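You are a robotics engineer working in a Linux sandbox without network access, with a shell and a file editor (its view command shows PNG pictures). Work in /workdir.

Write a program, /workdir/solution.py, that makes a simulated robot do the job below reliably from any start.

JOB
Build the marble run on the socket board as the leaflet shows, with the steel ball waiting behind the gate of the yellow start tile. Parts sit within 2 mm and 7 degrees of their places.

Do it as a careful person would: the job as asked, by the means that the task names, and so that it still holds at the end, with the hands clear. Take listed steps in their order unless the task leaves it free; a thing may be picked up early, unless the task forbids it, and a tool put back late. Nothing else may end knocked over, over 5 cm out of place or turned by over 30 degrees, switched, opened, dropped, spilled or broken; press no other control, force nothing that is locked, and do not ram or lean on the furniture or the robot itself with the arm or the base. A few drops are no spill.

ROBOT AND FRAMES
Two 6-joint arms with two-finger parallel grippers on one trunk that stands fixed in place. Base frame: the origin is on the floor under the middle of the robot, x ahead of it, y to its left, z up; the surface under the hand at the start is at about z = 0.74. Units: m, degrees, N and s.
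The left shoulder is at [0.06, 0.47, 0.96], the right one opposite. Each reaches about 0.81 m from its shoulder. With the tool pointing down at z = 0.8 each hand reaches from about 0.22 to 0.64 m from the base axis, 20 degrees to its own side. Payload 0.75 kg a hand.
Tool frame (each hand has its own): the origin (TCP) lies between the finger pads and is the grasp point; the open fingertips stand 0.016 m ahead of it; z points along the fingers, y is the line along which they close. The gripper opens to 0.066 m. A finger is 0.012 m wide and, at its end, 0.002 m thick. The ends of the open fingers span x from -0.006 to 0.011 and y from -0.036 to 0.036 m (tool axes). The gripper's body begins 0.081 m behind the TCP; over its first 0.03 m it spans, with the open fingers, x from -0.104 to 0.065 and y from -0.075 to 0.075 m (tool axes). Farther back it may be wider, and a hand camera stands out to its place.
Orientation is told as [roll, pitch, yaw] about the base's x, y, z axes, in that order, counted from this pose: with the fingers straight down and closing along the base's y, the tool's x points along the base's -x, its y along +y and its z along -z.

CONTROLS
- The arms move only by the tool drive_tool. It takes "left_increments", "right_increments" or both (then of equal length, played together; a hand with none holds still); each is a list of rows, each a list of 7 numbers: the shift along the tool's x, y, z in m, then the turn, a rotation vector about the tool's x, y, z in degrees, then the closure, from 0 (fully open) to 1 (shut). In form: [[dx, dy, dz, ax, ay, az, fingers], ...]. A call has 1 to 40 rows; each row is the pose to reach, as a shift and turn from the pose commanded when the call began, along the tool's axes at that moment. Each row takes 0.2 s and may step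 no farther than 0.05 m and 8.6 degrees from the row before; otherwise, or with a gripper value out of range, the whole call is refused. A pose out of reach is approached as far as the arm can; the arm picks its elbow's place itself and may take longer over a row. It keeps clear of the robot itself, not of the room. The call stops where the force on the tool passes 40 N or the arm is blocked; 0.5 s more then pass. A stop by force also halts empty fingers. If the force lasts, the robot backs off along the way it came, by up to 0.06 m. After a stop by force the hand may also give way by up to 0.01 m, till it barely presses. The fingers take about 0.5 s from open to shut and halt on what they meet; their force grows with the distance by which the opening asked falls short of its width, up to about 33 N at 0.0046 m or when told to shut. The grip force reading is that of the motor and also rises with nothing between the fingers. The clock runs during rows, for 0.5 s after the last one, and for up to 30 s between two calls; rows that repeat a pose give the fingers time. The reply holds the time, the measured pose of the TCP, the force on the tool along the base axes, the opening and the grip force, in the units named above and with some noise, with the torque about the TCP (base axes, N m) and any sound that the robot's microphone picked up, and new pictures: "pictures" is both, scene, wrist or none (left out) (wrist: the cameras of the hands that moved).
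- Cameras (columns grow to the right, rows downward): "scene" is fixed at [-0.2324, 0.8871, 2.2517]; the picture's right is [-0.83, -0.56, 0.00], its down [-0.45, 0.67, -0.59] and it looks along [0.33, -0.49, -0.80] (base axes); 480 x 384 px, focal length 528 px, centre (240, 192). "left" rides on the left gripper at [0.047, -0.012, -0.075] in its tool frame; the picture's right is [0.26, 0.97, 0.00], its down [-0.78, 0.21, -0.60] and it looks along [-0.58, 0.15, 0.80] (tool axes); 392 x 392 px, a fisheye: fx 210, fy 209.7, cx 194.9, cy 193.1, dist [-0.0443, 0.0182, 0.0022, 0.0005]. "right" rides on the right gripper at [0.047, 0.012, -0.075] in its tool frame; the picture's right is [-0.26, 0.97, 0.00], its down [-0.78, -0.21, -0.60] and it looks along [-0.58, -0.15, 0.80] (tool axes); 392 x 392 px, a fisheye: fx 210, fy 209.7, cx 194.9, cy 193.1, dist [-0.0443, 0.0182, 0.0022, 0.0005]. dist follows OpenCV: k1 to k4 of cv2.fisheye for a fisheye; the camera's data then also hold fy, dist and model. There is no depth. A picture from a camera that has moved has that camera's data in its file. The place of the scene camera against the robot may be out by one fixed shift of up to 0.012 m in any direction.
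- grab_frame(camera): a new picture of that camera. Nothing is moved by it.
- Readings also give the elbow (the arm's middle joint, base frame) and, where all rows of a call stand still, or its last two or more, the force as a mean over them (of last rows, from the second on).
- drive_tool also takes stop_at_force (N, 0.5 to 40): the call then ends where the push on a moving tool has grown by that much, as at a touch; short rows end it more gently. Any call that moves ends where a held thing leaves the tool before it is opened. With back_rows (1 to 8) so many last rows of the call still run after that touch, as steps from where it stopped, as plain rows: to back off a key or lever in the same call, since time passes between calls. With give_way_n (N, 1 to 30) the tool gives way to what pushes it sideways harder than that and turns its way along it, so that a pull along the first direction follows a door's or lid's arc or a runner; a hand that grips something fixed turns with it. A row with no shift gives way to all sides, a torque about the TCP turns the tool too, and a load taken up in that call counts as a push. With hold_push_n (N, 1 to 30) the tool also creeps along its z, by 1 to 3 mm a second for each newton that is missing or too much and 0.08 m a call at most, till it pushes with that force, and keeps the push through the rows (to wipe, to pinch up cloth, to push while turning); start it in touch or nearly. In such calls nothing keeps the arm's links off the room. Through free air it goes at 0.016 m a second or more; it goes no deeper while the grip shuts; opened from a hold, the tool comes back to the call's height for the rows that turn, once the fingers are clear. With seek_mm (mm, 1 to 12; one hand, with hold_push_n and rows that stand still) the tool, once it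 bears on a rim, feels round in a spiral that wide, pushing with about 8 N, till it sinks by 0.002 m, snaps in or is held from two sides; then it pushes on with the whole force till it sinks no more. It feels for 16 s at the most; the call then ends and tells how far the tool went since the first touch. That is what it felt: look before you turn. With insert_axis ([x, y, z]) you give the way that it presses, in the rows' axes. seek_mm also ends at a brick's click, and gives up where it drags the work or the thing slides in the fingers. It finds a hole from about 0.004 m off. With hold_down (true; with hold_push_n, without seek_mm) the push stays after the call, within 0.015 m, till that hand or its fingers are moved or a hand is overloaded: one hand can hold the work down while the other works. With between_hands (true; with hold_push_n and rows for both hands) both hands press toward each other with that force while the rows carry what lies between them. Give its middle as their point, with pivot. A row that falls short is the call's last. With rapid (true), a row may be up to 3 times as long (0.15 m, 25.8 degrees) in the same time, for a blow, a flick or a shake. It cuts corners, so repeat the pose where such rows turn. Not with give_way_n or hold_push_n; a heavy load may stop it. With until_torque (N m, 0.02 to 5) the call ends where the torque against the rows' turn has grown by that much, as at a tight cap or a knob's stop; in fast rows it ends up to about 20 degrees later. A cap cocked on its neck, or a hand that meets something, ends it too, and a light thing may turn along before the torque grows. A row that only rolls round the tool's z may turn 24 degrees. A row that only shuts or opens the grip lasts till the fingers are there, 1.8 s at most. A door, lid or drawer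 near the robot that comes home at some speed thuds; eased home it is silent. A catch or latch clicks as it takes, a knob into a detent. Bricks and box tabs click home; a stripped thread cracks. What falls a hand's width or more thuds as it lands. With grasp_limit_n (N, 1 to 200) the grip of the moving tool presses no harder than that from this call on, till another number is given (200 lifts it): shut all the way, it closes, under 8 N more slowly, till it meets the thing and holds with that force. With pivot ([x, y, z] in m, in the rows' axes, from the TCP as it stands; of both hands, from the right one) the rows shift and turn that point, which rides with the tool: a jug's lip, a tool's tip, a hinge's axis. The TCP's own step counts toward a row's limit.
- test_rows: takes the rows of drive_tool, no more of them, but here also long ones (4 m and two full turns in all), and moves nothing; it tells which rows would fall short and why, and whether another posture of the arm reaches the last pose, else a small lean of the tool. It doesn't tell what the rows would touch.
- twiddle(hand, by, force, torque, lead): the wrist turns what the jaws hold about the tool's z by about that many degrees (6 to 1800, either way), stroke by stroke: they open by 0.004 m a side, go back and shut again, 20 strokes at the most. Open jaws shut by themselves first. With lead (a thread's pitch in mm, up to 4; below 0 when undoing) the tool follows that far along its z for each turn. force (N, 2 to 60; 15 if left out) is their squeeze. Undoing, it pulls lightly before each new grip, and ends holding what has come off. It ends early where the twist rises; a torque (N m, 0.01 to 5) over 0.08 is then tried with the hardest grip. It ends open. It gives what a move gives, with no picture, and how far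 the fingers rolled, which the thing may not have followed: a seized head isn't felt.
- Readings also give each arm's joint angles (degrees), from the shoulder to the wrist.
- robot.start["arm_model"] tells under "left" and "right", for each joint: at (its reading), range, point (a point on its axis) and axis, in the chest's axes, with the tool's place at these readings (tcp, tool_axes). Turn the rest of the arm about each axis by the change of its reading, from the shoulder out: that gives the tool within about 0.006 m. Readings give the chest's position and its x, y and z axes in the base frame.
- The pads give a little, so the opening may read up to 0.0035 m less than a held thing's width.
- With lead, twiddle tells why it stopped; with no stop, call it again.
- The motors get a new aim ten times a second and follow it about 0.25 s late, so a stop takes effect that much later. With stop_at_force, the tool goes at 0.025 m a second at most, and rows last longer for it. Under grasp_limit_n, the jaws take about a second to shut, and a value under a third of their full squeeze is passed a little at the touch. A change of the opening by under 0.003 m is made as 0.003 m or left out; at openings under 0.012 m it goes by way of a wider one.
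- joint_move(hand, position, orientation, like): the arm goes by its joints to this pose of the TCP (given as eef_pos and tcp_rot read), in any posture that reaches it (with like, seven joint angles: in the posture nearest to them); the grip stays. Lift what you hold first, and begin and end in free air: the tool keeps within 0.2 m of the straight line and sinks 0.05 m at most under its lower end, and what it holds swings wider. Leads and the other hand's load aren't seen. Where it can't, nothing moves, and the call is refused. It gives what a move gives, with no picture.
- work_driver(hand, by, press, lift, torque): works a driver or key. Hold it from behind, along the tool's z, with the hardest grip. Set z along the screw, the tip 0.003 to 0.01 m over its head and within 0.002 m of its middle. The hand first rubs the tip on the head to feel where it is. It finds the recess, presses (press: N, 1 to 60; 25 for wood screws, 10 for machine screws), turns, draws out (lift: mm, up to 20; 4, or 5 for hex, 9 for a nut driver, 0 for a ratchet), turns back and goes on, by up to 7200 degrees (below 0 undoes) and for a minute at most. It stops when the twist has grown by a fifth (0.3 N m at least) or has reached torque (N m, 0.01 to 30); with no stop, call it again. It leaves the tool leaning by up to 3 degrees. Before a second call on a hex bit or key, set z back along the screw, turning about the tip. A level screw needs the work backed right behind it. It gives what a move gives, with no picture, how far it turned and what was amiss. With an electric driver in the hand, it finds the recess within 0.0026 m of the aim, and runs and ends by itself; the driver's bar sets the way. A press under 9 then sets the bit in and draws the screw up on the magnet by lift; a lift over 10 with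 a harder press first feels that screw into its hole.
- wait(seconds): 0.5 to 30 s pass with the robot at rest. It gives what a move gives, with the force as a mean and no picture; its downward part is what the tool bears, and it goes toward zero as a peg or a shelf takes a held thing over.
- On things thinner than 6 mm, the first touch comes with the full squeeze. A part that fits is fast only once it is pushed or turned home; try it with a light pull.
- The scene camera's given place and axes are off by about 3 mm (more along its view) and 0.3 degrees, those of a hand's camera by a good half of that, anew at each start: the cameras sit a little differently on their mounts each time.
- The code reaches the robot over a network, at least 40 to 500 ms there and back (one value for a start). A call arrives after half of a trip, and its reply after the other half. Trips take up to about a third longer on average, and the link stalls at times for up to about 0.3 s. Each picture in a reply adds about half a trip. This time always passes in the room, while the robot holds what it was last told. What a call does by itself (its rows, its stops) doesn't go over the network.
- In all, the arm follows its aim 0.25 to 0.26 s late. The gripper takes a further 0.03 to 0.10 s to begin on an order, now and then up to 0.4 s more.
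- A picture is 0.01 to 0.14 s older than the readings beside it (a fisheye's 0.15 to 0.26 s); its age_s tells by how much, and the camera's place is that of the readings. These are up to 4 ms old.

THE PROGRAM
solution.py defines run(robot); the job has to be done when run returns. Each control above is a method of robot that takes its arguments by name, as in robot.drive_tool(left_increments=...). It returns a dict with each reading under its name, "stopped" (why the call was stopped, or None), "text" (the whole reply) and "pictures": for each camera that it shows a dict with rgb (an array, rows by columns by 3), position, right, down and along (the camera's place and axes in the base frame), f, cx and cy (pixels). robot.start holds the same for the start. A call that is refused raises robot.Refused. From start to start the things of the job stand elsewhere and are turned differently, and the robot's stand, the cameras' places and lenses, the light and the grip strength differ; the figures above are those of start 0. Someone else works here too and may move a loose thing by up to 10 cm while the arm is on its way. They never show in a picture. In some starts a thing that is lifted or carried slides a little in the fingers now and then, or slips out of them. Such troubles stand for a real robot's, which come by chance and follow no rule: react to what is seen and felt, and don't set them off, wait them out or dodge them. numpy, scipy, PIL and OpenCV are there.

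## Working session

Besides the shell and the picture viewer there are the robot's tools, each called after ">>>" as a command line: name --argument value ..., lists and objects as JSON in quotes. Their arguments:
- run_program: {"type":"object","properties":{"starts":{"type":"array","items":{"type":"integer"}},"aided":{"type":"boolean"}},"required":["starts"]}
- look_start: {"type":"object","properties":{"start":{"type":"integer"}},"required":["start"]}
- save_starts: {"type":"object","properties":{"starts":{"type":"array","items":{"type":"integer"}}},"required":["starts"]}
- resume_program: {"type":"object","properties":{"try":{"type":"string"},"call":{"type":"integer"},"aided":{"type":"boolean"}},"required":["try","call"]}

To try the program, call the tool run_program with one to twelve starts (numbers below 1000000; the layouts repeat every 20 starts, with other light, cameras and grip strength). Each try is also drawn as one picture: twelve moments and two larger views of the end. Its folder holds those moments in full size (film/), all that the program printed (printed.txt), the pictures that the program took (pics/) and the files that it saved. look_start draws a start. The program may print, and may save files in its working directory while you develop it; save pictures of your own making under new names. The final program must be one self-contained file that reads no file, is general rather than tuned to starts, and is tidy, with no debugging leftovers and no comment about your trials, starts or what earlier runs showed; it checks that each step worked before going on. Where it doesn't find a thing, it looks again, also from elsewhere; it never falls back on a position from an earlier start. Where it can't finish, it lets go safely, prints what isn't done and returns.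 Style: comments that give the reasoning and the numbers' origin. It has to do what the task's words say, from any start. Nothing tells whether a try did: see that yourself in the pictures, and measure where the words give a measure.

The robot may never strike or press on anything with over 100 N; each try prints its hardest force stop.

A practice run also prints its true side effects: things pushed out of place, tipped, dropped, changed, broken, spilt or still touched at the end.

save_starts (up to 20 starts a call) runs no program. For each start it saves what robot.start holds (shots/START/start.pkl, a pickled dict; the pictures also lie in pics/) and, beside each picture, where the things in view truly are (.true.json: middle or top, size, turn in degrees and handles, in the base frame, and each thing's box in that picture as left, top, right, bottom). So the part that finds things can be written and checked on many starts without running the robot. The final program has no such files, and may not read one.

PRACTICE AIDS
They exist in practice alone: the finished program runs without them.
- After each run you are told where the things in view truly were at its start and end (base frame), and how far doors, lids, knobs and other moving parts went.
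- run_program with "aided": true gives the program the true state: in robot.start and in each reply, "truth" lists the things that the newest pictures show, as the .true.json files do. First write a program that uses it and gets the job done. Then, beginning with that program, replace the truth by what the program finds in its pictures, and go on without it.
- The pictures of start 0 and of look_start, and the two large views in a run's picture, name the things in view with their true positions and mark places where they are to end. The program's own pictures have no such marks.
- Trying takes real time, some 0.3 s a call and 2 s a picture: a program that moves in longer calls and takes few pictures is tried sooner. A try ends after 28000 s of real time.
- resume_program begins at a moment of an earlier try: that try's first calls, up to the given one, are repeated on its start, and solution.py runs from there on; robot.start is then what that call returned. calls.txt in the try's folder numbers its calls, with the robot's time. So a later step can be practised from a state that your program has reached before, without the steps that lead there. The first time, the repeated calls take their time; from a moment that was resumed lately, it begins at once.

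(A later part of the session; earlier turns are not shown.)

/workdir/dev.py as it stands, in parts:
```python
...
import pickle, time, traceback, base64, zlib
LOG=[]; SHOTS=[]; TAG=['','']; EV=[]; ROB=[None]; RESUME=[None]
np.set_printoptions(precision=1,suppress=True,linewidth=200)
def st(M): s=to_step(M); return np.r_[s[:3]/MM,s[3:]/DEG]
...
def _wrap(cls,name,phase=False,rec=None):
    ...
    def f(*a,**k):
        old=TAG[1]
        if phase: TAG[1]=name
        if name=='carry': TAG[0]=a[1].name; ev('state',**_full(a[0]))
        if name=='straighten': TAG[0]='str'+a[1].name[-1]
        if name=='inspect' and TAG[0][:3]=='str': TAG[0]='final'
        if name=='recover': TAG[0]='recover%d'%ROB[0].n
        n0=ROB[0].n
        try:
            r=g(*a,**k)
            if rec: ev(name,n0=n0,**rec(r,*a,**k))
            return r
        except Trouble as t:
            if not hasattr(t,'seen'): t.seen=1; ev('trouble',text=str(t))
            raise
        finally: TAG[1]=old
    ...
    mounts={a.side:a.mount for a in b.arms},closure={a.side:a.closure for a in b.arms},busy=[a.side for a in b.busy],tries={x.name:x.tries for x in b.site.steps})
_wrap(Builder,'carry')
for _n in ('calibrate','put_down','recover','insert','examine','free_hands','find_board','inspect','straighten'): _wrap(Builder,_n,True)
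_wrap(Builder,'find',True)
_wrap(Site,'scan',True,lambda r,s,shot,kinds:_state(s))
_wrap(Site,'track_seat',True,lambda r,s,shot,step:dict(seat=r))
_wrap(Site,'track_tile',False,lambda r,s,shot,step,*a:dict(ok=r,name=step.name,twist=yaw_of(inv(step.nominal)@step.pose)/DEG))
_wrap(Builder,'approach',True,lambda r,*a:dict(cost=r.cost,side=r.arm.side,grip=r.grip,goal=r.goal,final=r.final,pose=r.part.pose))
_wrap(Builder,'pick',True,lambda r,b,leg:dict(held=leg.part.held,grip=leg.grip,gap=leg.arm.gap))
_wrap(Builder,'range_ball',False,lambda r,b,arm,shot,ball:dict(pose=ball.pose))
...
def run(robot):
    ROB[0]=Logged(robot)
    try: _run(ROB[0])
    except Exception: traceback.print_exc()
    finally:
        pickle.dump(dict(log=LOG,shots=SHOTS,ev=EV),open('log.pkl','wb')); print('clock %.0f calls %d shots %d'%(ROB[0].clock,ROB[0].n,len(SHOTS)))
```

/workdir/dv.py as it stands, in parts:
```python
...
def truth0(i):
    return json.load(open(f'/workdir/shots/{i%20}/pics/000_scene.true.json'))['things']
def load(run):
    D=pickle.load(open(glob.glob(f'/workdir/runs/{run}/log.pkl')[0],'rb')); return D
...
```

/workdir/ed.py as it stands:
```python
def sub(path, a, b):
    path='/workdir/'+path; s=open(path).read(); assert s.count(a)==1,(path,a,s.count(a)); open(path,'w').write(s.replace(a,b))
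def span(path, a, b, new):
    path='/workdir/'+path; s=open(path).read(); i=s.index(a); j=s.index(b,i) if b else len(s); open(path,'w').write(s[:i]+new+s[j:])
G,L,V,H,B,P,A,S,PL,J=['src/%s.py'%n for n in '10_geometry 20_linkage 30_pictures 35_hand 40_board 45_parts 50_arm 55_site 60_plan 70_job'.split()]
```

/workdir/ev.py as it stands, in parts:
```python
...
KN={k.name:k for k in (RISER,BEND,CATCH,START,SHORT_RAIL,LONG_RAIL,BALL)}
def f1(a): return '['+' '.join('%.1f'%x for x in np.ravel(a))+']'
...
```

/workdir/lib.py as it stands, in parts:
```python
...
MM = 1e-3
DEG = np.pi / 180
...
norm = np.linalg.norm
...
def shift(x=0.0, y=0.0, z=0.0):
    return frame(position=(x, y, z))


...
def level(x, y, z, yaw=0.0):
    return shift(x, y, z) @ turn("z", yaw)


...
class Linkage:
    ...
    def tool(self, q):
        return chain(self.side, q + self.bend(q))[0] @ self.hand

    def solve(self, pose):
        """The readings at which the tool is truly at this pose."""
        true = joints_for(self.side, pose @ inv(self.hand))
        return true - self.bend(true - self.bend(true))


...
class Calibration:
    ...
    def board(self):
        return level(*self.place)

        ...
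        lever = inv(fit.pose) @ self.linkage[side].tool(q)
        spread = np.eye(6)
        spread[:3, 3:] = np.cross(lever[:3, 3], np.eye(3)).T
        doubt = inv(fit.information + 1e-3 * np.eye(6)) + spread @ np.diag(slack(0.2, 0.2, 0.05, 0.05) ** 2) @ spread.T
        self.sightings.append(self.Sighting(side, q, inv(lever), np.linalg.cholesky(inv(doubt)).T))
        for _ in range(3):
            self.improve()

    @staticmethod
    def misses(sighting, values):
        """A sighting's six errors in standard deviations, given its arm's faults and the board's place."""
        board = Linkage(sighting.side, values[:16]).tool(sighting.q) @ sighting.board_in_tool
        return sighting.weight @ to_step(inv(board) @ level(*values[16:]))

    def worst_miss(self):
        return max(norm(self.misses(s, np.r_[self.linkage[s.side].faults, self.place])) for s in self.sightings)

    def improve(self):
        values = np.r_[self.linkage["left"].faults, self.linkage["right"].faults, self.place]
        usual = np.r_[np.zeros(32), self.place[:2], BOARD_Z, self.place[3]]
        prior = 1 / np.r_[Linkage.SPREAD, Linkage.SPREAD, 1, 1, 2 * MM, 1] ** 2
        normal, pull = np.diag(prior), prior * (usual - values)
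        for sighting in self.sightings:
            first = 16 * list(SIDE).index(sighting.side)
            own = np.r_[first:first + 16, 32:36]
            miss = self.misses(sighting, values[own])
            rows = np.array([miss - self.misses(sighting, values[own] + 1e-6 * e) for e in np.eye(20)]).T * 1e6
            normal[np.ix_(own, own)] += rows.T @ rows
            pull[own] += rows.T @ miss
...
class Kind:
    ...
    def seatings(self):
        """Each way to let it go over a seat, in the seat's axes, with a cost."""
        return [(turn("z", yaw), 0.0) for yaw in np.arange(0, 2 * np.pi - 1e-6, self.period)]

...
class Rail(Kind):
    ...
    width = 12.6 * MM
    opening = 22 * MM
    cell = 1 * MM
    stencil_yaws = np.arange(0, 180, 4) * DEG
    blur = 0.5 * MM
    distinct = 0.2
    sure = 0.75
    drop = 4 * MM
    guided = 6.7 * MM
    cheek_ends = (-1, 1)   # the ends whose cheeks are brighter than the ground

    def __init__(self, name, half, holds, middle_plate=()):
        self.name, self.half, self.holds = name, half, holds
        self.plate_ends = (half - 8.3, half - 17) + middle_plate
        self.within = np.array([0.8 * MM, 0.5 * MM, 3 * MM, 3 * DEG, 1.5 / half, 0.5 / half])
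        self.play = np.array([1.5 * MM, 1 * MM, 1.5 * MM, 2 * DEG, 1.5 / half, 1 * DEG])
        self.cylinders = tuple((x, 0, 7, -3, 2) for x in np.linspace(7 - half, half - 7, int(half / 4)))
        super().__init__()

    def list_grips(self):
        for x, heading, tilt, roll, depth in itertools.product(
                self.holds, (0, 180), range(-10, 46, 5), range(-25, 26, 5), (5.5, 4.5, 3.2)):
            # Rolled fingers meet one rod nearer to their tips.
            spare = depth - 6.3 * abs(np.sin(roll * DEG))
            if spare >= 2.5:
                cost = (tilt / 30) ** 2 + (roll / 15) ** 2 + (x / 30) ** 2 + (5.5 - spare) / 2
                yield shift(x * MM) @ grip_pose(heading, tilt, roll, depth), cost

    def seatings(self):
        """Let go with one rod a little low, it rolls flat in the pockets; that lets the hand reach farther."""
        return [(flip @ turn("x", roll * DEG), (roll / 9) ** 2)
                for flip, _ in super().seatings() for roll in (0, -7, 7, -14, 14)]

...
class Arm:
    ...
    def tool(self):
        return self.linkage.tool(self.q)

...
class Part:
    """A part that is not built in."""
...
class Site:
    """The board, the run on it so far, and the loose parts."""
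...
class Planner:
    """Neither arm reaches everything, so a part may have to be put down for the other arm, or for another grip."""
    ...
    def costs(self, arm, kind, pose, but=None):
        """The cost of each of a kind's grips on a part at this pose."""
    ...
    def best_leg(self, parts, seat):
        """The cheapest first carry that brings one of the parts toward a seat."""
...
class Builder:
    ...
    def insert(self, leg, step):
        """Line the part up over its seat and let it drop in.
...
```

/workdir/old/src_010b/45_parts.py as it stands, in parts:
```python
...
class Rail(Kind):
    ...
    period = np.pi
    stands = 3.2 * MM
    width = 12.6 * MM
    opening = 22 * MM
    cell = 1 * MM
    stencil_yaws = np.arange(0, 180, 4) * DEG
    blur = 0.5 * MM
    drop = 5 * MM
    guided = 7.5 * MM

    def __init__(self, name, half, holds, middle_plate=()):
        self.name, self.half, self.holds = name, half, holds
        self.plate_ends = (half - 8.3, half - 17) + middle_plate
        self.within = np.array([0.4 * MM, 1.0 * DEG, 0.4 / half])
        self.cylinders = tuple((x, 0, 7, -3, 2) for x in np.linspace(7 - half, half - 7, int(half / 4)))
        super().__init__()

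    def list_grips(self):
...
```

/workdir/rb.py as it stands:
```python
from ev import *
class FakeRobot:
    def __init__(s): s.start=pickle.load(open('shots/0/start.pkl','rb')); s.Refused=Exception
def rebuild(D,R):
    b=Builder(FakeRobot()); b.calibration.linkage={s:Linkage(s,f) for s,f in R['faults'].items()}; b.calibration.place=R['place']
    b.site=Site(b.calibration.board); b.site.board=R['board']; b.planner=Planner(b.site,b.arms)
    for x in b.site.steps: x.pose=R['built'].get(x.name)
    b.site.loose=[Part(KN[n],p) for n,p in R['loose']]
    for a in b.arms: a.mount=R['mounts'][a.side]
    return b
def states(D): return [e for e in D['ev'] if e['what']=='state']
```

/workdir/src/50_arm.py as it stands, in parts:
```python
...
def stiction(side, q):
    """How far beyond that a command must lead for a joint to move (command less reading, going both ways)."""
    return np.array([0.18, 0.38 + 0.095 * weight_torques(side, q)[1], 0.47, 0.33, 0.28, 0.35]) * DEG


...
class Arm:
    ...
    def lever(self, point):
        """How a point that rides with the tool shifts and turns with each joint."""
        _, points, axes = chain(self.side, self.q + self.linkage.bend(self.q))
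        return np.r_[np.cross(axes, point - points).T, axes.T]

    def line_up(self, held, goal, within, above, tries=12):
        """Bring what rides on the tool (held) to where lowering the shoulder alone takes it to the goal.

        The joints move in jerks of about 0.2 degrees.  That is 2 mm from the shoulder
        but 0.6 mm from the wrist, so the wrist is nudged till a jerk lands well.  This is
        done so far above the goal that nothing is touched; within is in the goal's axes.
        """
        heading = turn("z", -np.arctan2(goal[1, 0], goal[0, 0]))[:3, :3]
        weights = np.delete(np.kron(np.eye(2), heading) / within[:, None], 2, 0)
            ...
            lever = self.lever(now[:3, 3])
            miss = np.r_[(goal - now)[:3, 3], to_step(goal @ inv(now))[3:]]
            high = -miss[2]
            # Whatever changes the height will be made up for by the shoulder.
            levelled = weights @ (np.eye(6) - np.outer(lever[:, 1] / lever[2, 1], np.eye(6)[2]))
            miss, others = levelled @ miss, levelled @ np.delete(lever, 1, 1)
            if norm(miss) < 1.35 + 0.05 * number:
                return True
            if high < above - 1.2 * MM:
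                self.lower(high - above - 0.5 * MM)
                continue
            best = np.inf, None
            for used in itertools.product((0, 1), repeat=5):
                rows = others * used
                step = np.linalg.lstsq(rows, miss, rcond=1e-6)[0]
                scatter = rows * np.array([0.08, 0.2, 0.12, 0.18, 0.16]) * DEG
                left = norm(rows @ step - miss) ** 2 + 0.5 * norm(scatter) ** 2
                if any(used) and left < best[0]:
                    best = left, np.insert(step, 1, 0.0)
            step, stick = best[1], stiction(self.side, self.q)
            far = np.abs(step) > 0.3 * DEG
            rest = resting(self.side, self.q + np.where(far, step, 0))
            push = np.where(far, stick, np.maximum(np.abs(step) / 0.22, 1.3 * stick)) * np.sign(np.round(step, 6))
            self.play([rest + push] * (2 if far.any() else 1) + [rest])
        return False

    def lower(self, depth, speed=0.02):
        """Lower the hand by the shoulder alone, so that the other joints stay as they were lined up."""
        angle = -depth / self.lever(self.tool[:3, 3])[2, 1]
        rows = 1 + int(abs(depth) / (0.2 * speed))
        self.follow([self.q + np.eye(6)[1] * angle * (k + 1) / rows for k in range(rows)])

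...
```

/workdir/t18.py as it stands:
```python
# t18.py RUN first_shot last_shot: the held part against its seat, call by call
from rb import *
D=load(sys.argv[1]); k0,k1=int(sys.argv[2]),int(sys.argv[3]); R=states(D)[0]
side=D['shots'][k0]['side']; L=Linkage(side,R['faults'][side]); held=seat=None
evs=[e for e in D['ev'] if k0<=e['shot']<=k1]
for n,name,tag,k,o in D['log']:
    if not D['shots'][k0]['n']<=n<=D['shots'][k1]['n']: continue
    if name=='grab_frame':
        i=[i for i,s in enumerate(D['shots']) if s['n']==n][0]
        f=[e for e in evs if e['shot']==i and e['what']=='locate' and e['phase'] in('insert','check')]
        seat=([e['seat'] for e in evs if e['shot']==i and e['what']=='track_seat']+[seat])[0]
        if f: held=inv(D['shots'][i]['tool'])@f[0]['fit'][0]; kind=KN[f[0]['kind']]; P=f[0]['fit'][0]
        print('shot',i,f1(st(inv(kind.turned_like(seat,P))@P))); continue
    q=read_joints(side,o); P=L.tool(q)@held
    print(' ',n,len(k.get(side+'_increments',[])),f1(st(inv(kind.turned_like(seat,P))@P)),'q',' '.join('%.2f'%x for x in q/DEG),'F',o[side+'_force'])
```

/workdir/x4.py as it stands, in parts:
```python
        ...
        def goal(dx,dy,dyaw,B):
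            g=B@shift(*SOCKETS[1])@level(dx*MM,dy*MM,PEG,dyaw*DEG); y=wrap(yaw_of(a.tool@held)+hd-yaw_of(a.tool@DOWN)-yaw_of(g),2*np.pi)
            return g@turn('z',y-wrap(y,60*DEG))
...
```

```bash
cd /workdir; export OMP_NUM_THREADS=1 OPENBLAS_NUM_THREADS=1; python3 t18.py 017_start67 102 106 | cut -c1-150; python3 ev.py 017_start74 '2 to 3' | cut -c1-2200 | head -5
```

```text
shot 102 [2.2 -0.9 21.7 -3.8 -0.1 0.0]
  365 4 [0.2 1.6 7.8 -6.8 -0.0 -0.2] q 37.22 57.47 57.18 38.93 32.96 -73.36 F [2.1, 1.6, -1.1]
  366 3 [0.2 2.6 12.0 -7.0 -0.1 -0.1] q 37.23 56.69 57.96 39.11 32.84 -73.68 F [-6.9, -4.6, -1.1]
  367 3 [5.7 -3.3 21.7 -8.3 -0.8 0.2] q 37.23 56.67 56.43 38.42 32.88 -73.38 F [1.5, 1.2, -2.3]
  368 7 [0.1 -1.0 7.7 -7.4 0.4 -0.4] q 37.29 57.70 56.60 37.48 32.80 -72.21 F [-10.6, -8.9, 0.4]
shot 103 [-0.1 -0.7 7.7 -6.6 0.7 -0.1]
  370 3 [1.3 -0.1 8.7 -6.6 0.5 0.0] q 37.36 57.66 56.55 37.76 32.80 -72.46 F [9.9, 6.8, -1.9]
  371 3 [2.2 0.3 9.5 -6.7 0.4 0.3] q 37.39 57.61 56.51 37.99 32.86 -72.89 F [-2.2, -0.9, -1.1]
  372 3 [1.7 -2.8 10.1 -7.3 0.4 -0.3] q 37.36 57.63 56.51 37.55 32.14 -72.29 F [-1.2, -1.4, -2.0]
  373 3 [-0.2 -1.0 7.0 -6.9 0.2 -0.2] q 37.25 57.59 57.31 38.81 31.82 -73.49 F [-1.6, -0.2, -2.2]
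  374 3 [1.0 -1.3 10.7 -7.2 -0.2 -0.2] q 37.25 57.20 57.57 39.28 31.63 -73.90 F [9.1, 6.9, -3.3]
  375 3 [2.6 -1.6 12.0 -7.4 -0.6 0.0] q 37.25 57.20 57.52 40.02 31.43 -74.78 F [12.6, 8.8, -2.5]
  376 5 [-0.4 -1.3 5.6 -7.1 -0.1 -0.3] q 37.21 57.68 57.64 39.72 31.25 -74.37 F [-0.7, -0.6, -0.8]
shot 104 [0.2 -1.3 6.1 -6.6 -0.7 -0.4]
  378 4 [1.4 -1.6 9.6 -6.8 -1.1 -0.2] q 37.17 57.37 57.76 40.21 31.21 -75.00 F [4.8, 3.1, -1.8]
  379 3 [2.6 -1.4 10.4 -7.0 -1.4 -0.0] q 37.18 57.37 57.78 40.98 31.05 -75.80 F [9.4, 5.9, -1.6]
  380 4 [1.5 -0.3 5.8 -6.6 -1.4 0.0] q 37.16 57.78 57.82 41.50 31.03 -76.32 F [8.9, 5.2, -1.6]
shot 105 [1.3 -0.6 5.8 -5.3 -1.5 0.0]
  382 2 [0.0 -0.9 5.1 -5.4 -1.1 -0.0] q 37.17 57.73 57.91 40.73 31.03 -75.76 F [-4.5, -4.0, -2.1]
  383 5 [1.6 -0.6 22.8 -5.2 -0.7 0.2] q 37.11 55.74 57.98 38.34 32.91 -73.28 F [-10.1, -6.8, -0.7]
shot 106 [-2.5 -0.1 2.9 0.5 2.4 -1.0]

== the rail from tower 2 to 3 t=577: #96 appr 63/78 [0.2 -3.1 -1.1 0.1 -0.7 0.4]; 
  LEG R36 final c6.0 n=337; #97 pick 58/77 [-0.4 -0.4 0.5 1.2 -0.4 0.4]; gap 11.5 held[-1.1 -0.8 -0.5 1.0 -0.4 0.4]
   #98 inse 43/52 [-0.2 -0.0 0.3 0.4 -0.2 -0.0]; B 156/166; #98 trac 0/0 [0.0 0.0 0.0 -0.0 0.0 -0.0]; #98 trac 38/39 [0.1 0.1 0.1 0.0 -0.1 -0.0]; LU1; #99 inse 45/75 [-3.6 1.1 2.1 -1.5 1.6 -0.7]; B 69/72; #99 trac 35/36 [-0.0 -0.1 -0.1 0.0 -0.0 0.1]; #99 trac 43/46 [0.1 0.1 0.2 -0.0 -0.1 0.6]; LU1; #100 inse 45/75 [0.1 0.4 -0.1 0.1 -0.0 0.0]; B 115/135; #100 trac 12/15 [-0.0 -0.0 -0.0 0.0 -0.0 -0.0]; #100 trac 37/42 [-0.1 -0.0 0.2 -0.1 -0.1 0.3]; LU0; #101 inse 47/75 [0.2 0.3 -0.0 -0.1 -0.2 0.0]; B 105/125; #101 trac 9/15 [-0.0 0.0 -0.1 0.0 -0.0 -0.0]; #101 trac 40/42 [-0.1 -0.0 0.1 -0.1 -0.1 0.2]; LU0; #102 inse 35/54 [3.2 -0.6 -1.0 3.3 -3.8 1.3]; B 107/121; #102 trac 16/17 [0.0 -0.0 0.0 -0.0 -0.0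 0.0]; #102 trac 40/43 [-0.0 -0.1 0.2 -0.0 -0.1 -0.1]; LU1; #103 inse 37/52 [-1.2 0.5 1.2 1.0 -0.3 -0.1]; B 89/108; #103 trac 17/20 [0.0 -0.0 0.1 -0.0 -0.0 -0.0]; #103 trac 39/43 [0.2 -0.0 0.1 0.0 -0.1 -0.2]; LU4; #104 inse 43/53 [-0.4 0.2 0.6 1.2 -1.2 0.0]; B 81/115; #104 trac 9/19 [-0.0 -0.0 -0.0 -0.0 -0.0 -0.0]; #104 trac 41/45 [0.2 0.2 0.1 0.1 -0.1 -1.5]; B 131/150; #105 trac 35/37 [0.3 -0.1 0.0 0.0 -0.0 -5.7]; #105 trac 38/38 [0.1 0.1 0.1 0.0 -0.1 -0.3]; #105 chec 31/54 [-1.8 0.4 1.4 0.0 -0.6 -0.0]; CHECK False [nan nan nan nan nan nan] B 128/145; #106 trac 42/43 [-0.2 0.0 0.2 -0.1 0.0 -0.3]; #106 trac 36/41 [0.2 -0.1 0.1 -0.0 0.0 -0.4]; #106 chec 55/70 [-2.2 0.6 4.0 35.0 0.2 -2.6]; CHECK False [-2.2 0.6 4.0 35.0 0.2 -2.6] B 173/198; #107 trac 35/41 [0.0 -0.0 0.0 0.0 -0.0 0.1]; #107 trac 43/44 [0.0 0.2 0.1 -0.0 -0.1 0.6]; #107 chec 35/63 [1.2 2.6 -1.1 -2.4 3.6 0.4]; CHECK False [nan nan nan nan nan nan] TROUBLE(n=381) no arm can take the long track rail to its place;
```

```bash
cd /workdir; export OMP_NUM_THREADS=1 OPENBLAS_NUM_THREADS=1; python3 t18.py 017_start74 98 105 | cut -c1-150; cat a1.py; python3 a1.py 017_start74 102,103,104,105 2 0 1 2
```

```text
shot 98 [3.0 1.6 21.9 -6.5 -0.1 -0.5]
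  345 4 [1.2 -0.7 10.5 -6.9 0.0 -0.3] q 35.47 61.48 51.07 37.00 29.55 -91.61 F [-2.8, -0.9, -1.4]
  346 3 [3.0 -2.0 13.3 -7.3 -0.2 -0.0] q 35.48 61.51 50.60 37.04 29.64 -91.88 F [-13.1, -8.2, -0.5]
  347 5 [-1.2 0.6 1.3 -6.4 0.6 -0.2] q 35.47 62.45 50.56 36.52 29.83 -91.38 F [-0.9, -0.1, -2.3]
shot 99 [-3.8 2.1 3.9 -7.9 2.1 -0.3]
  349 4 [-3.6 1.1 7.3 -8.0 2.1 -0.3] q 35.42 62.19 50.45 36.15 30.04 -90.98 F [13.1, 8.7, -4.7]
  350 3 [0.9 -0.6 13.3 -7.1 -0.2 0.1] q 34.87 62.77 48.79 39.96 31.73 -93.47 F [-0.5, -0.6, -0.3]
  351 3 [4.2 -2.7 18.6 -7.6 -1.1 0.0] q 34.85 62.73 48.30 40.99 31.59 -94.02 F [0.1, -0.5, -2.1]
  352 6 [2.1 -1.0 9.7 -7.2 -0.6 0.1] q 34.91 63.44 48.37 41.03 31.36 -94.28 F [-0.6, 0.1, -0.3]
shot 100 [1.6 -1.5 9.2 -7.1 -0.5 -0.1]
  354 4 [1.7 -1.2 7.8 -7.1 -0.5 -0.3] q 35.00 63.54 48.39 40.85 31.18 -93.97 F [-4.2, -2.9, 0.1]
shot 101 [1.8 -1.1 7.9 -7.2 -0.7 -0.2]
  356 4 [1.8 -0.4 5.5 -7.1 -0.8 0.1] q 34.98 63.81 48.32 41.37 31.24 -94.61 F [11.8, 7.2, -2.1]
shot 102 [5.0 -1.4 4.8 -3.7 -4.5 1.6]
  358 4 [6.0 -2.5 9.4 -4.1 -4.6 1.7] q 34.96 63.38 48.43 41.41 31.16 -94.70 F [7.2, 3.0, -2.2]
  359 3 [3.4 0.5 10.8 -7.2 -0.0 0.2] q 36.82 60.64 52.44 30.51 26.72 -86.19 F [5.4, 3.4, -2.5]
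  360 3 [2.8 -1.7 11.8 -8.2 0.3 0.3] q 36.86 60.57 52.60 29.83 25.88 -86.28 F [9.1, 6.2, -2.8]
  361 5 [1.2 -0.8 7.0 -7.8 0.6 0.4] q 36.80 61.02 52.44 29.86 26.15 -86.35 F [-10.6, -6.1, 1.9]
shot 103 [-0.0 0.0 8.4 -6.8 -0.0 0.4]
  363 3 [-1.1 -1.4 9.5 -6.8 0.0 0.2] q 36.68 61.02 52.21 29.42 26.37 -85.88 F [-9.2, -6.5, -1.1]
  364 3 [4.0 -3.2 15.8 -7.0 -1.4 0.2] q 36.64 61.02 51.53 31.63 26.40 -87.20 F [-6.4, -3.6, -0.6]
  365 3 [2.2 -3.0 14.5 -6.5 -1.0 -0.4] q 36.64 61.06 51.41 30.22 26.81 -85.40 F [-11.2, -7.8, -1.0]
  366 3 [3.8 -2.6 15.8 -6.6 -1.3 0.0] q 36.63 61.00 51.40 31.24 26.85 -86.56 F [0.3, -0.6, -1.3]
  367 6 [0.9 -0.4 5.5 -6.0 -0.8 0.1] q 36.62 61.83 51.42 31.30 26.85 -86.82 F [6.6, 5.0, -2.0]
shot 104 [0.3 0.3 5.8 -4.9 -1.8 0.0]
  369 2 [-0.2 -0.4 6.0 -5.1 -1.7 -0.0] q 36.62 61.81 51.47 31.01 26.67 -86.70 F [11.8, 6.8, -1.3]
  370 5 [2.2 -0.2 25.1 -5.2 -1.4 0.1] q 36.62 59.64 51.81 28.73 28.36 -84.50 F [17.2, 10.9, -2.9]
shot 105 [-1.8 0.4 1.4 0.0 -0.6 -0.0]
from ev import *
D=load(sys.argv[1]); ks=[int(k) for k in sys.argv[2].split(',')]
S=int(sys.argv[3]) if len(sys.argv)>3 else 3; crop=int(sys.argv[4]) if len(sys.argv)>4 else 100; over=int(sys.argv[5]) if len(sys.argv)>5 else 1
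ims=[]
for k in ks:
    im=show(D,k,S,crop or None,over=bool(over)); cv2.putText(im,str(k),(5,20),0,0.7,(255,0,0),2); ims.append(im)
mont(ims,int(sys.argv[6]) if len(sys.argv)>6 else 3,'v/a.png')
```

View /workdir/v/a.png

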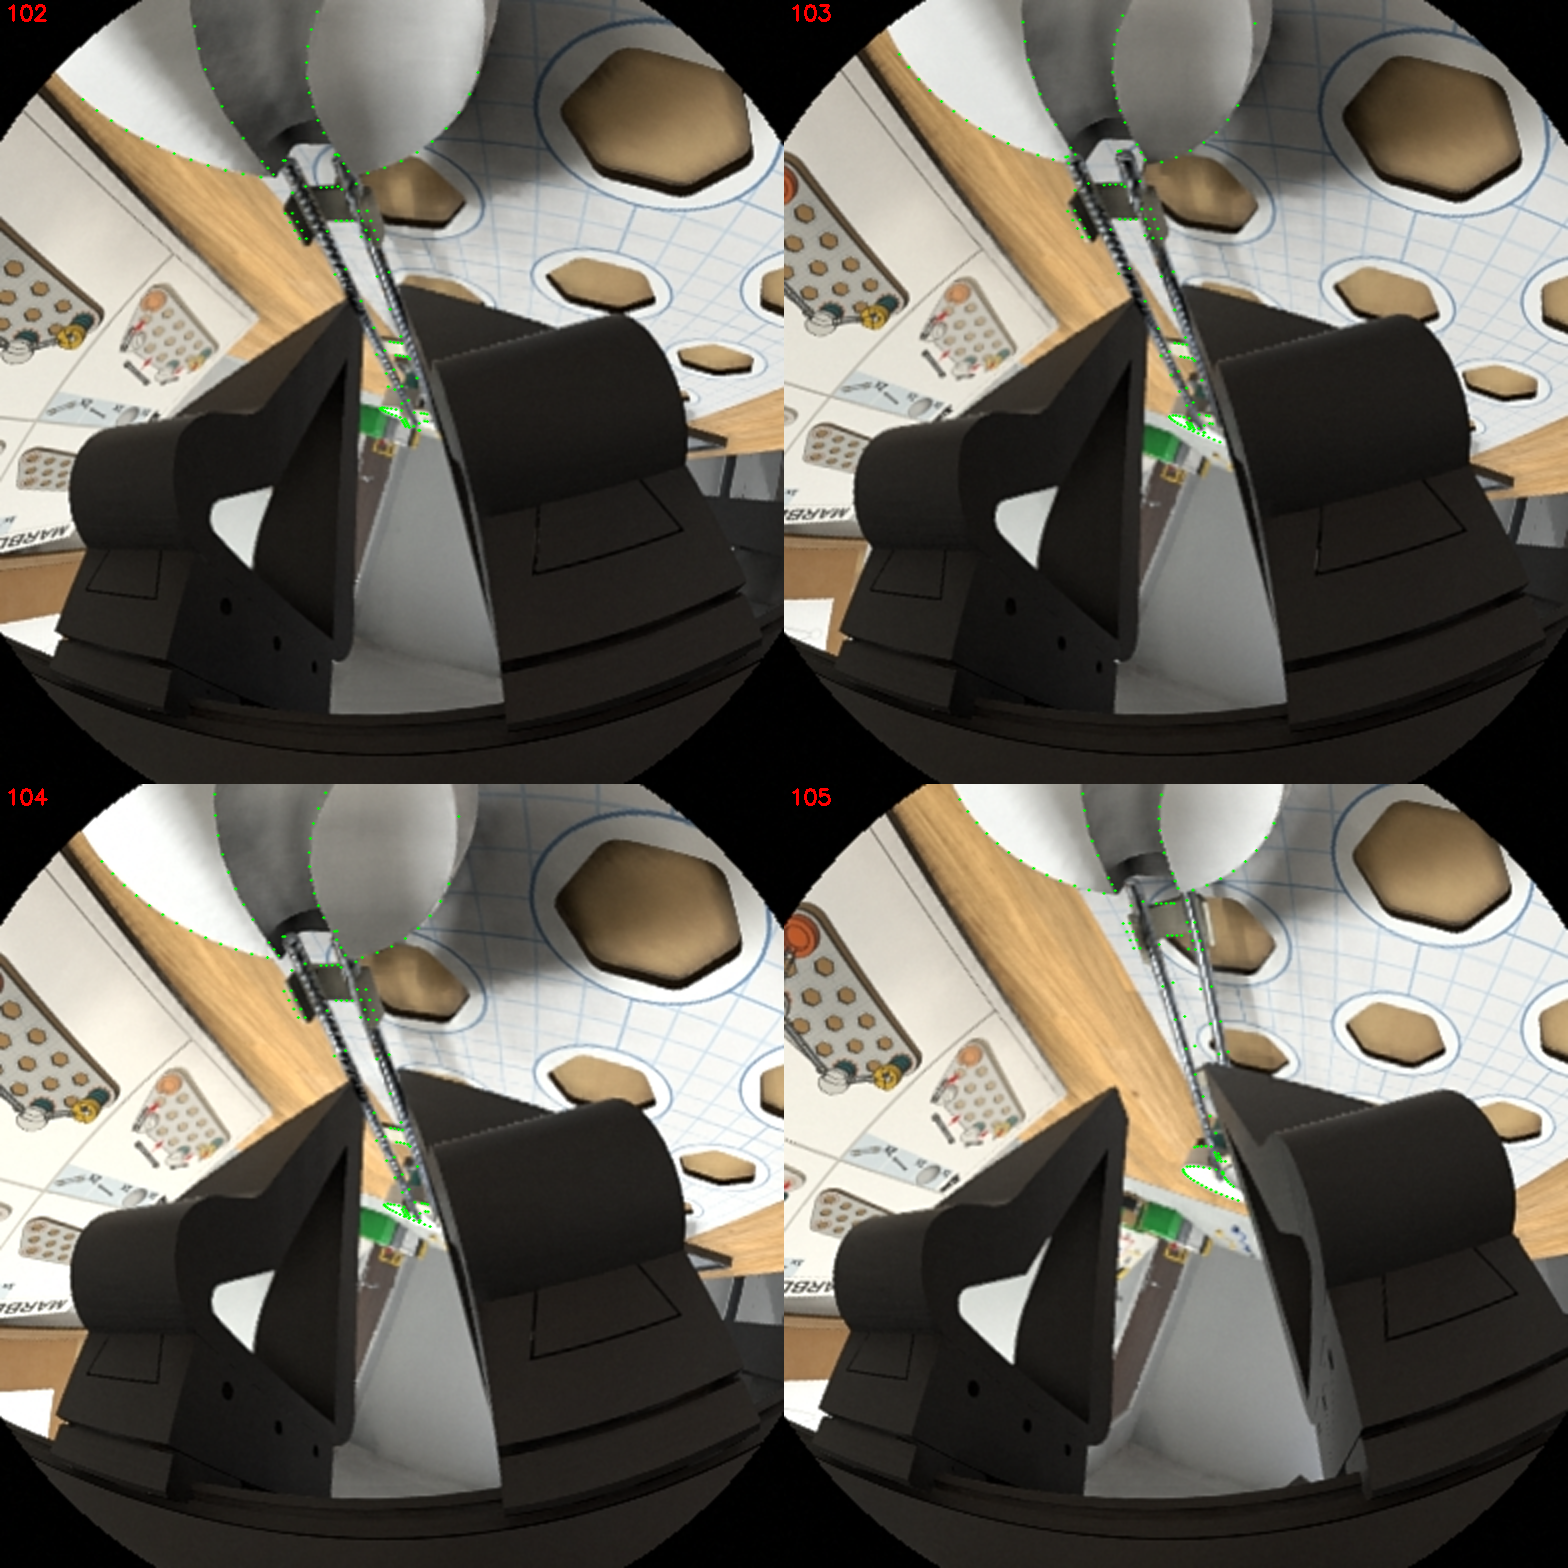

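```bash
cd /workdir; export OMP_NUM_THREADS=1 OPENBLAS_NUM_THREADS=1; cat ed.py build.sh; cat > /tmp/e.py <<'E'
from ed import *
sub(P,'''                self.holds, (0, 180), range(-10, 46, 5), range(-25, 26, 5), (5.5, 4.5, 3.2)):''','''                self.holds, (0, 180), range(-40, 41, 5), range(-25, 26, 5), (5.5, 4.5, 3.2)):''')
sub(P,'''                cost = (tilt / 30) ** 2 + (roll / 15) ** 2 + (x / 30) ** 2 + (5.5 - spare) / 2
''','''                # Tilted toward its camera, the hand looks straight down; the other way, it soon sees the far end edge on.
                cost = (tilt / (50 if tilt < 0 else 16)) ** 2 + (roll / 15) ** 2 + (x / 30) ** 2 + (5.5 - spare) / 2
''')
E
python3 /tmp/e.py; ./build.sh dev.py; cat > t26.py <<'E'
# best long-rail grips at the seat, and the leg chosen from the tray
from rb import *
import time
def desc(tool,arm):
    z=tool[:3,2]; return '%s%+3.0fr%-2.0f'%(arm.side[0].upper(),np.degrees(np.arccos(-z[2]))*np.sign(-tool[2,0]),np.degrees(np.arcsin(abs(tool[2,1]))))
b=Builder(FakeRobot())
for i in map(int,sys.argv[1].split(',')) if len(sys.argv)>1 else range(20):
    TT=truth0(i); T=[t for t in TT if 'board' in t['name']][0]
    b.site=S=Site(level(T['centre'][0],T['centre'][1],0.756,T['yaw']*DEG)); b.planner=P=Planner(S,b.arms); out=[]
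    S.loose=[Part(KN[t['name']],level(*t['centre'],t['yaw']*DEG)) for t in TT if t['name'] in KN and ('rail' in t['name'] or 'ball' in t['name'])]
    for x in S.steps:
        seat=S.board@x.seat()
        if isinstance(x.kind,Rail):
            o=[]
            for arm in b.arms:
                ways=x.kind.seatings()
                C=np.array([P.costs(arm,x.kind,shift(z=x.kind.drop)@seat@w)+e for w,e in ways]); w,g=np.unravel_index(np.argmin(C),C.shape)
                o.append(desc(seat@ways[w][0]@x.kind.grips[g],arm)+'/%3.1f'%C.min() if np.isfinite(C.min()) else '     -     ')
            parts=[p for p in S.loose if p.kind is x.kind]
            t=time.time()
            if parts:
                try: leg=P.best_leg(parts,seat); o.append('-> '+desc(leg.goal@leg.grip,leg.arm)+(' F' if leg.final else ' r')+'%.1f %.0fs'%(leg.cost,time.time()-t)); S.loose.remove(leg.part)
                except Trouble: o.append('none')
            out.append(x.name[-6]+x.name[-1]+' '+' '.join(o))
        x.pose=x.seat()
    print('%2d'%i,' | '.join(sorted(out)[1:]),flush=True)
E
timeout 550 python3 t26.py 0,1,2,3,7,10,14,17,6
```

```text
def sub(path, a, b):
    path='/workdir/'+path; s=open(path).read(); assert s.count(a)==1,(path,a,s.count(a)); open(path,'w').write(s.replace(a,b))
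def span(path, a, b, new):
    path='/workdir/'+path; s=open(path).read(); i=s.index(a); j=s.index(b,i) if b else len(s); open(path,'w').write(s[:i]+new+s[j:])
G,L,V,H,B,P,A,S,PL,J=['src/%s.py'%n for n in '10_geometry 20_linkage 30_pictures 35_hand 40_board 45_parts 50_arm 55_site 60_plan 70_job'.split()]
#!/bin/bash
# build.sh [extra files]: lib.py = src only; solution.py = src + extras
cd /workdir; cat src/*.py > lib.py; cat lib.py "$@" > solution.py
 0 23 R-40r10/1.0 L-25r15/1.2 -> R-40r7  F2.0 0s | 34 R +9r0 /0.0 L-43r38/5.3 -> R +9r0  F0.5 0s
 1 23 R-38r17/2.1 L-43r34/5.5 -> R-38r17 F3.5 0s | 34 R +9r0 /0.0      -      -> R +9r0  F0.5 0s
 2 23 R-40r32/4.4 L-43r34/5.2 -> R-40r32 F7.6 1s | 34 R+19r0 /0.2      -      -> R+14r0  F0.9 0s
 3 23      -      L-26r17/1.7 -> R-25r0  r11.0 1s | 34 R-39r0 /0.3 L-36r27/2.7 -> R-34r0  F0.9 0s
 7 23 R-37r15/1.7 L-25r15/1.5 -> R-38r17 F3.0 0s | 34 R +9r0 /0.0 L-43r38/5.9 -> R +9r0  F0.5 0s
10 23 R-40r32/3.9 L-25r15/1.5 -> R-37r24 F6.5 1s | 34 R+14r0 /0.1      -      -> R+14r0  F0.6 0s
14 23 R-40r32/3.9 L-42r32/4.5 -> R-40r32 F7.1 1s | 34 R+14r0 /0.2      -      -> R+14r0  F0.7 0s
17 23 R-39r0 /0.2 L-32r32/3.6 -> R-34r0  F0.8 0s | 34 R -9r0 /0.0      -      -> R +9r0  F0.5 0s
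 6 23 R-32r10/1.2 L -9r0 /0.0 -> R-32r7  F2.8 0s | 34      -      L -9r0 /0.0 -> R -5r0  r6.5 0s
```

```bash
cd /workdir; export OMP_NUM_THREADS=1 OPENBLAS_NUM_THREADS=1; cat > /tmp/e.py <<'E'
from ed import *
span(A,'''            if high < above - 1.2 * MM:
''','''            far = np.abs(step) > 0.3 * DEG
''','''            step = self.best_nudge(others, miss)
            # Any joint may go a jerk farther than it is meant to.
            lowest = high + lever[2] @ step - norm(lever[2] * (step != 0)) * 0.25 * DEG
            if min(high, lowest) < above - 2.5 * MM:
                self.lower(min(high, lowest) - above)
                continue
            stick = stiction(self.side, self.q)
''')
sub(A,'''    def line_up(self, held, goal, within, above, tries=12):''','''    @staticmethod
    def best_nudge(effects, miss):
        """The step of all joints but the shoulder that leaves the least miss, though each joint that moves adds scatter."""
        scatter = np.array([0.08, 0.2, 0.12, 0.18, 0.16]) * DEG
        long = 1.5 * DEG   # longer steps are shunned: they gain little where two joints nearly do the same
        options = []
        for used in list(itertools.product((0, 1), repeat=5))[1:]:
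            rows = effects * used
            step = np.linalg.solve(rows.T @ rows + np.eye(5) / long ** 2, rows.T @ miss)
            options.append((norm(rows @ step - miss) ** 2 + norm(step / long) ** 2 + norm(rows * scatter) ** 2 / 2, step))
        return np.insert(min(options, key=lambda option: option[0])[1], 1, 0.0)

    def line_up(self, held, goal, within, above, tries=14):''')
sub(A,'''np.sign(np.round(step, 6))''','''np.sign(step)''')
sub(P,'''[0.8 * MM, 0.5 * MM, 3 * MM, 3 * DEG, 1.5 / half, 0.5 / half]''','''[0.8 * MM, 0.5 * MM, 2.5 * MM, 6 * DEG, 1.5 / half, 0.5 / half]''')
sub(P,'''    guided = 6.7 * MM
''','''    guided = 7.5 * MM
''')
sub('dev.py','''        if name=='carry': TAG[0]=a[1].name;''','''        if name=='carry' and ONLY[0] and not any(p in a[1].name for p in ONLY[0].split('|')): raise Done()
        if name=='carry': TAG[0]=a[1].name;''')
sub('dev.py','''RESUME=[None]
''','''RESUME=[None]; ONLY=['']; LOOPS=[0]
class Done(Exception): pass
''')
sub('dev.py','''    except Exception: traceback''','''    except Done: pass
    except Exception: traceback''')
sub('dev.py','''_wrap(Builder,'carry')
''','''_wrap(Builder,'carry')
_carry=Builder.carry
def carry_again(b,step):
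    _carry(b,step)
    if step.pose is not None and LOOPS[0]>0:
        LOOPS[0]-=1; b.site.loose.append(Part(step.kind,b.site.board@step.pose)); step.pose=None
Builder.carry=carry_again
''')
E
python3 /tmp/e.py; sed -n '/def best_nudge/,/def lower/p' src/50_arm.py; python3 res.py 017_start74 '2 to 3'; echo "ONLY[0]='2 to 3'; LOOPS[0]=3; MOST_REPEATS=1" >> resume.py; ./build.sh dev.py resume.py
```

```text
    def best_nudge(effects, miss):
        """The step of all joints but the shoulder that leaves the least miss, though each joint that moves adds scatter."""
        scatter = np.array([0.08, 0.2, 0.12, 0.18, 0.16]) * DEG
        long = 1.5 * DEG   # longer steps are shunned: they gain little where two joints nearly do the same
        options = []
        for used in list(itertools.product((0, 1), repeat=5))[1:]:
            rows = effects * used
            step = np.linalg.solve(rows.T @ rows + np.eye(5) / long ** 2, rows.T @ miss)
            options.append((norm(rows @ step - miss) ** 2 + norm(step / long) ** 2 + norm(rows * scatter) ** 2 / 2, step))
        return np.insert(min(options, key=lambda option: option[0])[1], 1, 0.0)

    def line_up(self, held, goal, within, above, tries=14):
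        """Bring what rides on the tool (held) to where lowering the shoulder alone takes it to the goal.

        The joints move in jerks of about 0.2 degrees.  That is 2 mm from the shoulder
        but 0.6 mm from the wrist, so the wrist is nudged till a jerk lands well.  This is
        done so far above the goal that nothing is touched; within is in the goal's axes.
        """
        heading = turn("z", -np.arctan2(goal[1, 0], goal[0, 0]))[:3, :3]
        weights = np.delete(np.kron(np.eye(2), heading) / within[:, None], 2, 0)
        for number in range(tries):
            now = self.tool @ held
            lever = self.lever(now[:3, 3])
            miss = np.r_[(goal - now)[:3, 3], to_step(goal @ inv(now))[3:]]
            high = -miss[2]
            # Whatever changes the height will be made up for by the shoulder.
            levelled = weights @ (np.eye(6) - np.outer(lever[:, 1] / lever[2, 1], np.eye(6)[2]))
            miss, others = levelled @ miss, levelled @ np.delete(lever, 1, 1)
            if norm(miss) < 1.35 + 0.05 * number:
                return True
            step = self.best_nudge(others, miss)
            # Any joint may go a jerk farther than it is meant to.
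            lowest = high + lever[2] @ step - norm(lever[2] * (step != 0)) * 0.25 * DEG
            if min(high, lowest) < above - 2.5 * MM:
                self.lower(min(high, lowest) - above)
                continue
            stick = stiction(self.side, self.q)
            far = np.abs(step) > 0.3 * DEG
            rest = resting(self.side, self.q + np.where(far, step, 0))
            push = np.where(far, stick, np.maximum(np.abs(step) / 0.22, 1.3 * stick)) * np.sign(step)
            self.play([rest + push] * (2 if far.any() else 1) + [rest])
        return False

    def lower(self, depth, speed=0.02):
call 332 the rail from tower 2 to 3
```

>>> resume_program --try "017_start74" --call 332

```text
start 74: the program ran to its end; ended at 615 s after 19 calls; force stops 0; side effects: none; picture: runs/018_start74/film.png
truly, at the start (base frame, m): socket board middle [0.548, 0.007, 0.748], turned -86.0 degrees; teal riser middle [0.402, 0.359, 0.75], turned -83.0 degrees; teal riser middle [0.404, 0.287, 0.75], turned 22.0 degrees; teal riser middle [0.474, 0.359, 0.75], turned -70.0 degrees; teal riser middle [0.474, 0.271, 0.75], turned -87.0 degrees; teal riser middle [0.546, 0.359, 0.75], turned -106.0 degrees; teal riser middle [0.546, 0.271, 0.75], turned -78.0 degrees; teal riser middle [0.618, 0.359, 0.75], turned -95.0 degrees; teal riser middle [0.618, 0.271, 0.75], turned -66.0 degrees; yellow start tile middle [0.408, -0.381, 0.754], turned -17.0 degrees; white bend tile middle [0.506, -0.276, 0.751], turned 73.0 degrees; white bend tile middle [0.506, -0.384, 0.751], turned 8.0 degrees; orange catch tile middle [0.412, -0.273, 0.751], turned -127.0 degrees; short track rail middle [0.573, -0.281, 0.754], turned -92.0 degrees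; long track rail middle [0.618, -0.334, 0.754], turned -92.0 degrees; short track rail middle [0.57, -0.384, 0.754], turned -92.0 degrees
truly, at the end (base frame, m): socket board middle [0.548, 0.007, 0.748], turned -86.0 degrees; teal riser middle [0.486, 0.153, 0.79], turned -86.0 degrees; teal riser middle [0.605, -0.08, 0.76], turned 94.0 degrees; teal riser middle [0.486, 0.153, 0.76], turned -147.0 degrees; teal riser middle [0.486, 0.153, 0.77], turned -147.0 degrees; teal riser middle [0.594, 0.1, 0.78], turned -86.0 degrees; teal riser middle [0.486, 0.153, 0.78], turned -87.0 degrees; teal riser middle [0.594, 0.1, 0.77], turned -86.0 degrees; teal riser middle [0.594, 0.1, 0.76], turned -86.0 degrees; yellow start tile middle [0.486, 0.153, 0.803], turned -26.0 degrees; white bend tile middle [0.605, -0.08, 0.77], turned 34.0 degrees; white bend tile middle [0.594, 0.1, 0.79], turned 93.0 degrees; orange catch tile middle [0.506, -0.146, 0.76], turned -146.0 degrees; short track rail middle [0.575, -0.281, 0.754], turned -92.0 degrees; long track rail middle [0.624, -0.335, 0.753], turned -95.0 degrees; short track rail middle [0.572, -0.385, 0.754], turned -92.0 degrees
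Trouble: the fingers missed the long track rail
Not done: the rail from tower 2 to 3; the rail from tower 3 to 4; the rail from tower 1 to 2; the ball behind the gate
clock 615 calls 351 shots 1
```

```bash
cd /workdir; export OMP_NUM_THREADS=1 OPENBLAS_NUM_THREADS=1; python3 ev.py 018_start74 '2 to 3' | cut -c1-1200; python3 - <<'E'
from rb import *
D=load('018_start74')
for n,name,tag,k,o in D['log']:
    print(n,name,tag[1],len(k.get('right_increments',[])),o.get('right_eef_pos'),o.get('right_tcp_rot'),o.get('right_force'),o.get('right_finger_gap'),o.get('stopped'))
for e in D['ev']:
    if e['what']=='approach': print(f1(st(e['pose'])),f1(st(e['grip'])), e['pose']@e['grip'])
E
python3 a1.py 018_start74 0 2 0 1 1
```

```text
== the rail from tower 2 to 3 t=583: #0 appr 89/103 [0.3 -2.1 -0.4 0.2 -0.0 -0.0]; 
  LEG R29 final c6.6 n=341; LU2; TROUBLE(n=347) the fingers missed the long track rail;
333 joint_move  0 [0.3354, -0.4101, 0.9564] [-0.2, 1.9, 13.9] [0.5, 0.0, -1.0] 0.0659 None
334 wait  0 [0.3354, -0.4101, 0.9564] [-0.2, 1.9, 13.9] [0.4, 0.6, -1.4] 0.0659 None
335 joint_move  0 [0.3354, -0.4101, 0.9565] [-0.2, 1.9, 13.9] [1.6, 0.0, -0.9] 0.0659 None
336 wait  0 [0.3354, -0.4101, 0.9565] [-0.2, 1.9, 13.9] [0.8, 1.0, -1.2] 0.0659 None
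337 drive_tool approach 0 [0.3354, -0.4101, 0.9566] [-0.2, 1.9, 13.9] [-0.4, 0.8, -1.8] 0.0659 None
338 joint_move approach 0 [0.3354, -0.41, 0.9566] [-0.2, 1.9, 13.9] [0.3, 0.1, -1.1] 0.0659 None
339 wait approach 0 [0.3354, -0.4101, 0.9567] [-0.2, 1.9, 13.9] [1.0, 0.8, -0.1] 0.0659 None
340 drive_tool approach 26 [0.6104, -0.3633, 0.7852] [25.2, 13.2, -84.2] [5.0, 0.0, -1.8] 0.0216 None
341 grab_frame approach 0 None None None None None
342 drive_tool pick 4 [0.6112, -0.3607, 0.7725] [24.6, 13.3, -84.2] [3.1, 0.3, -2.0] 0.0216 None
343 drive_tool pick 3 [0.6115, -0.3605, 0.7728] [24.7, 13.3, -84.1] [3.0, 0.6, -1.5] 0.0216 None
344 drive_tool pick 3 [0.6127, -0.3608, 0.7734] [25.1, 13.1, -84.0] [4.8, 0.8, -2.6] 0.0216 None
345 drive_tool pick 4 [0.6151, -0.3595, 0.7721] [25.6, 13.3, -84.0] [-9.0, -1.0, 3.8] 0.0216 None
346 drive_tool pick 5 [0.612, -0.3595, 0.7627] [24.7, 13.5, -84.2] [-0.4, 0.2, -0.7] 0.0216 None
347 drive_tool pick 2 [0.6125, -0.3593, 0.763] [24.9, 13.6, -84.2] [6.1, 1.0, -0.7] 0.0022 None
348 drive_tool free_hands 2 [0.6125, -0.359, 0.7631] [24.9, 13.6, -84.0] [7.8, 0.7, -1.0] 0.0122 None
349 drive_tool free_hands 7 [0.6119, -0.3603, 0.8852] [24.6, 13.3, -84.2] [-8.2, -0.8, -2.8] 0.0122 None
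350 joint_move  0 [0.3384, -0.4096, 0.9558] [-0.1, 1.7, 13.2] [12.2, 2.4, -0.3] 0.0122 None
351 wait  0 [0.3375, -0.4099, 0.9557] [-0.2, 1.8, 13.3] [12.2, 1.4, -1.3] 0.0122 None
[623.5 -336.3 756.2 0.0 0.0 87.6] [-28.6 4.5 9.7 153.8 4.5 20.3] [[-0.07  0.91  0.42  0.62]
 [ 0.97 -0.04  0.24 -0.36]
 [ 0.23  0.42 -0.88  0.77]
 [ 0.    0.    0.    1.  ]]
```

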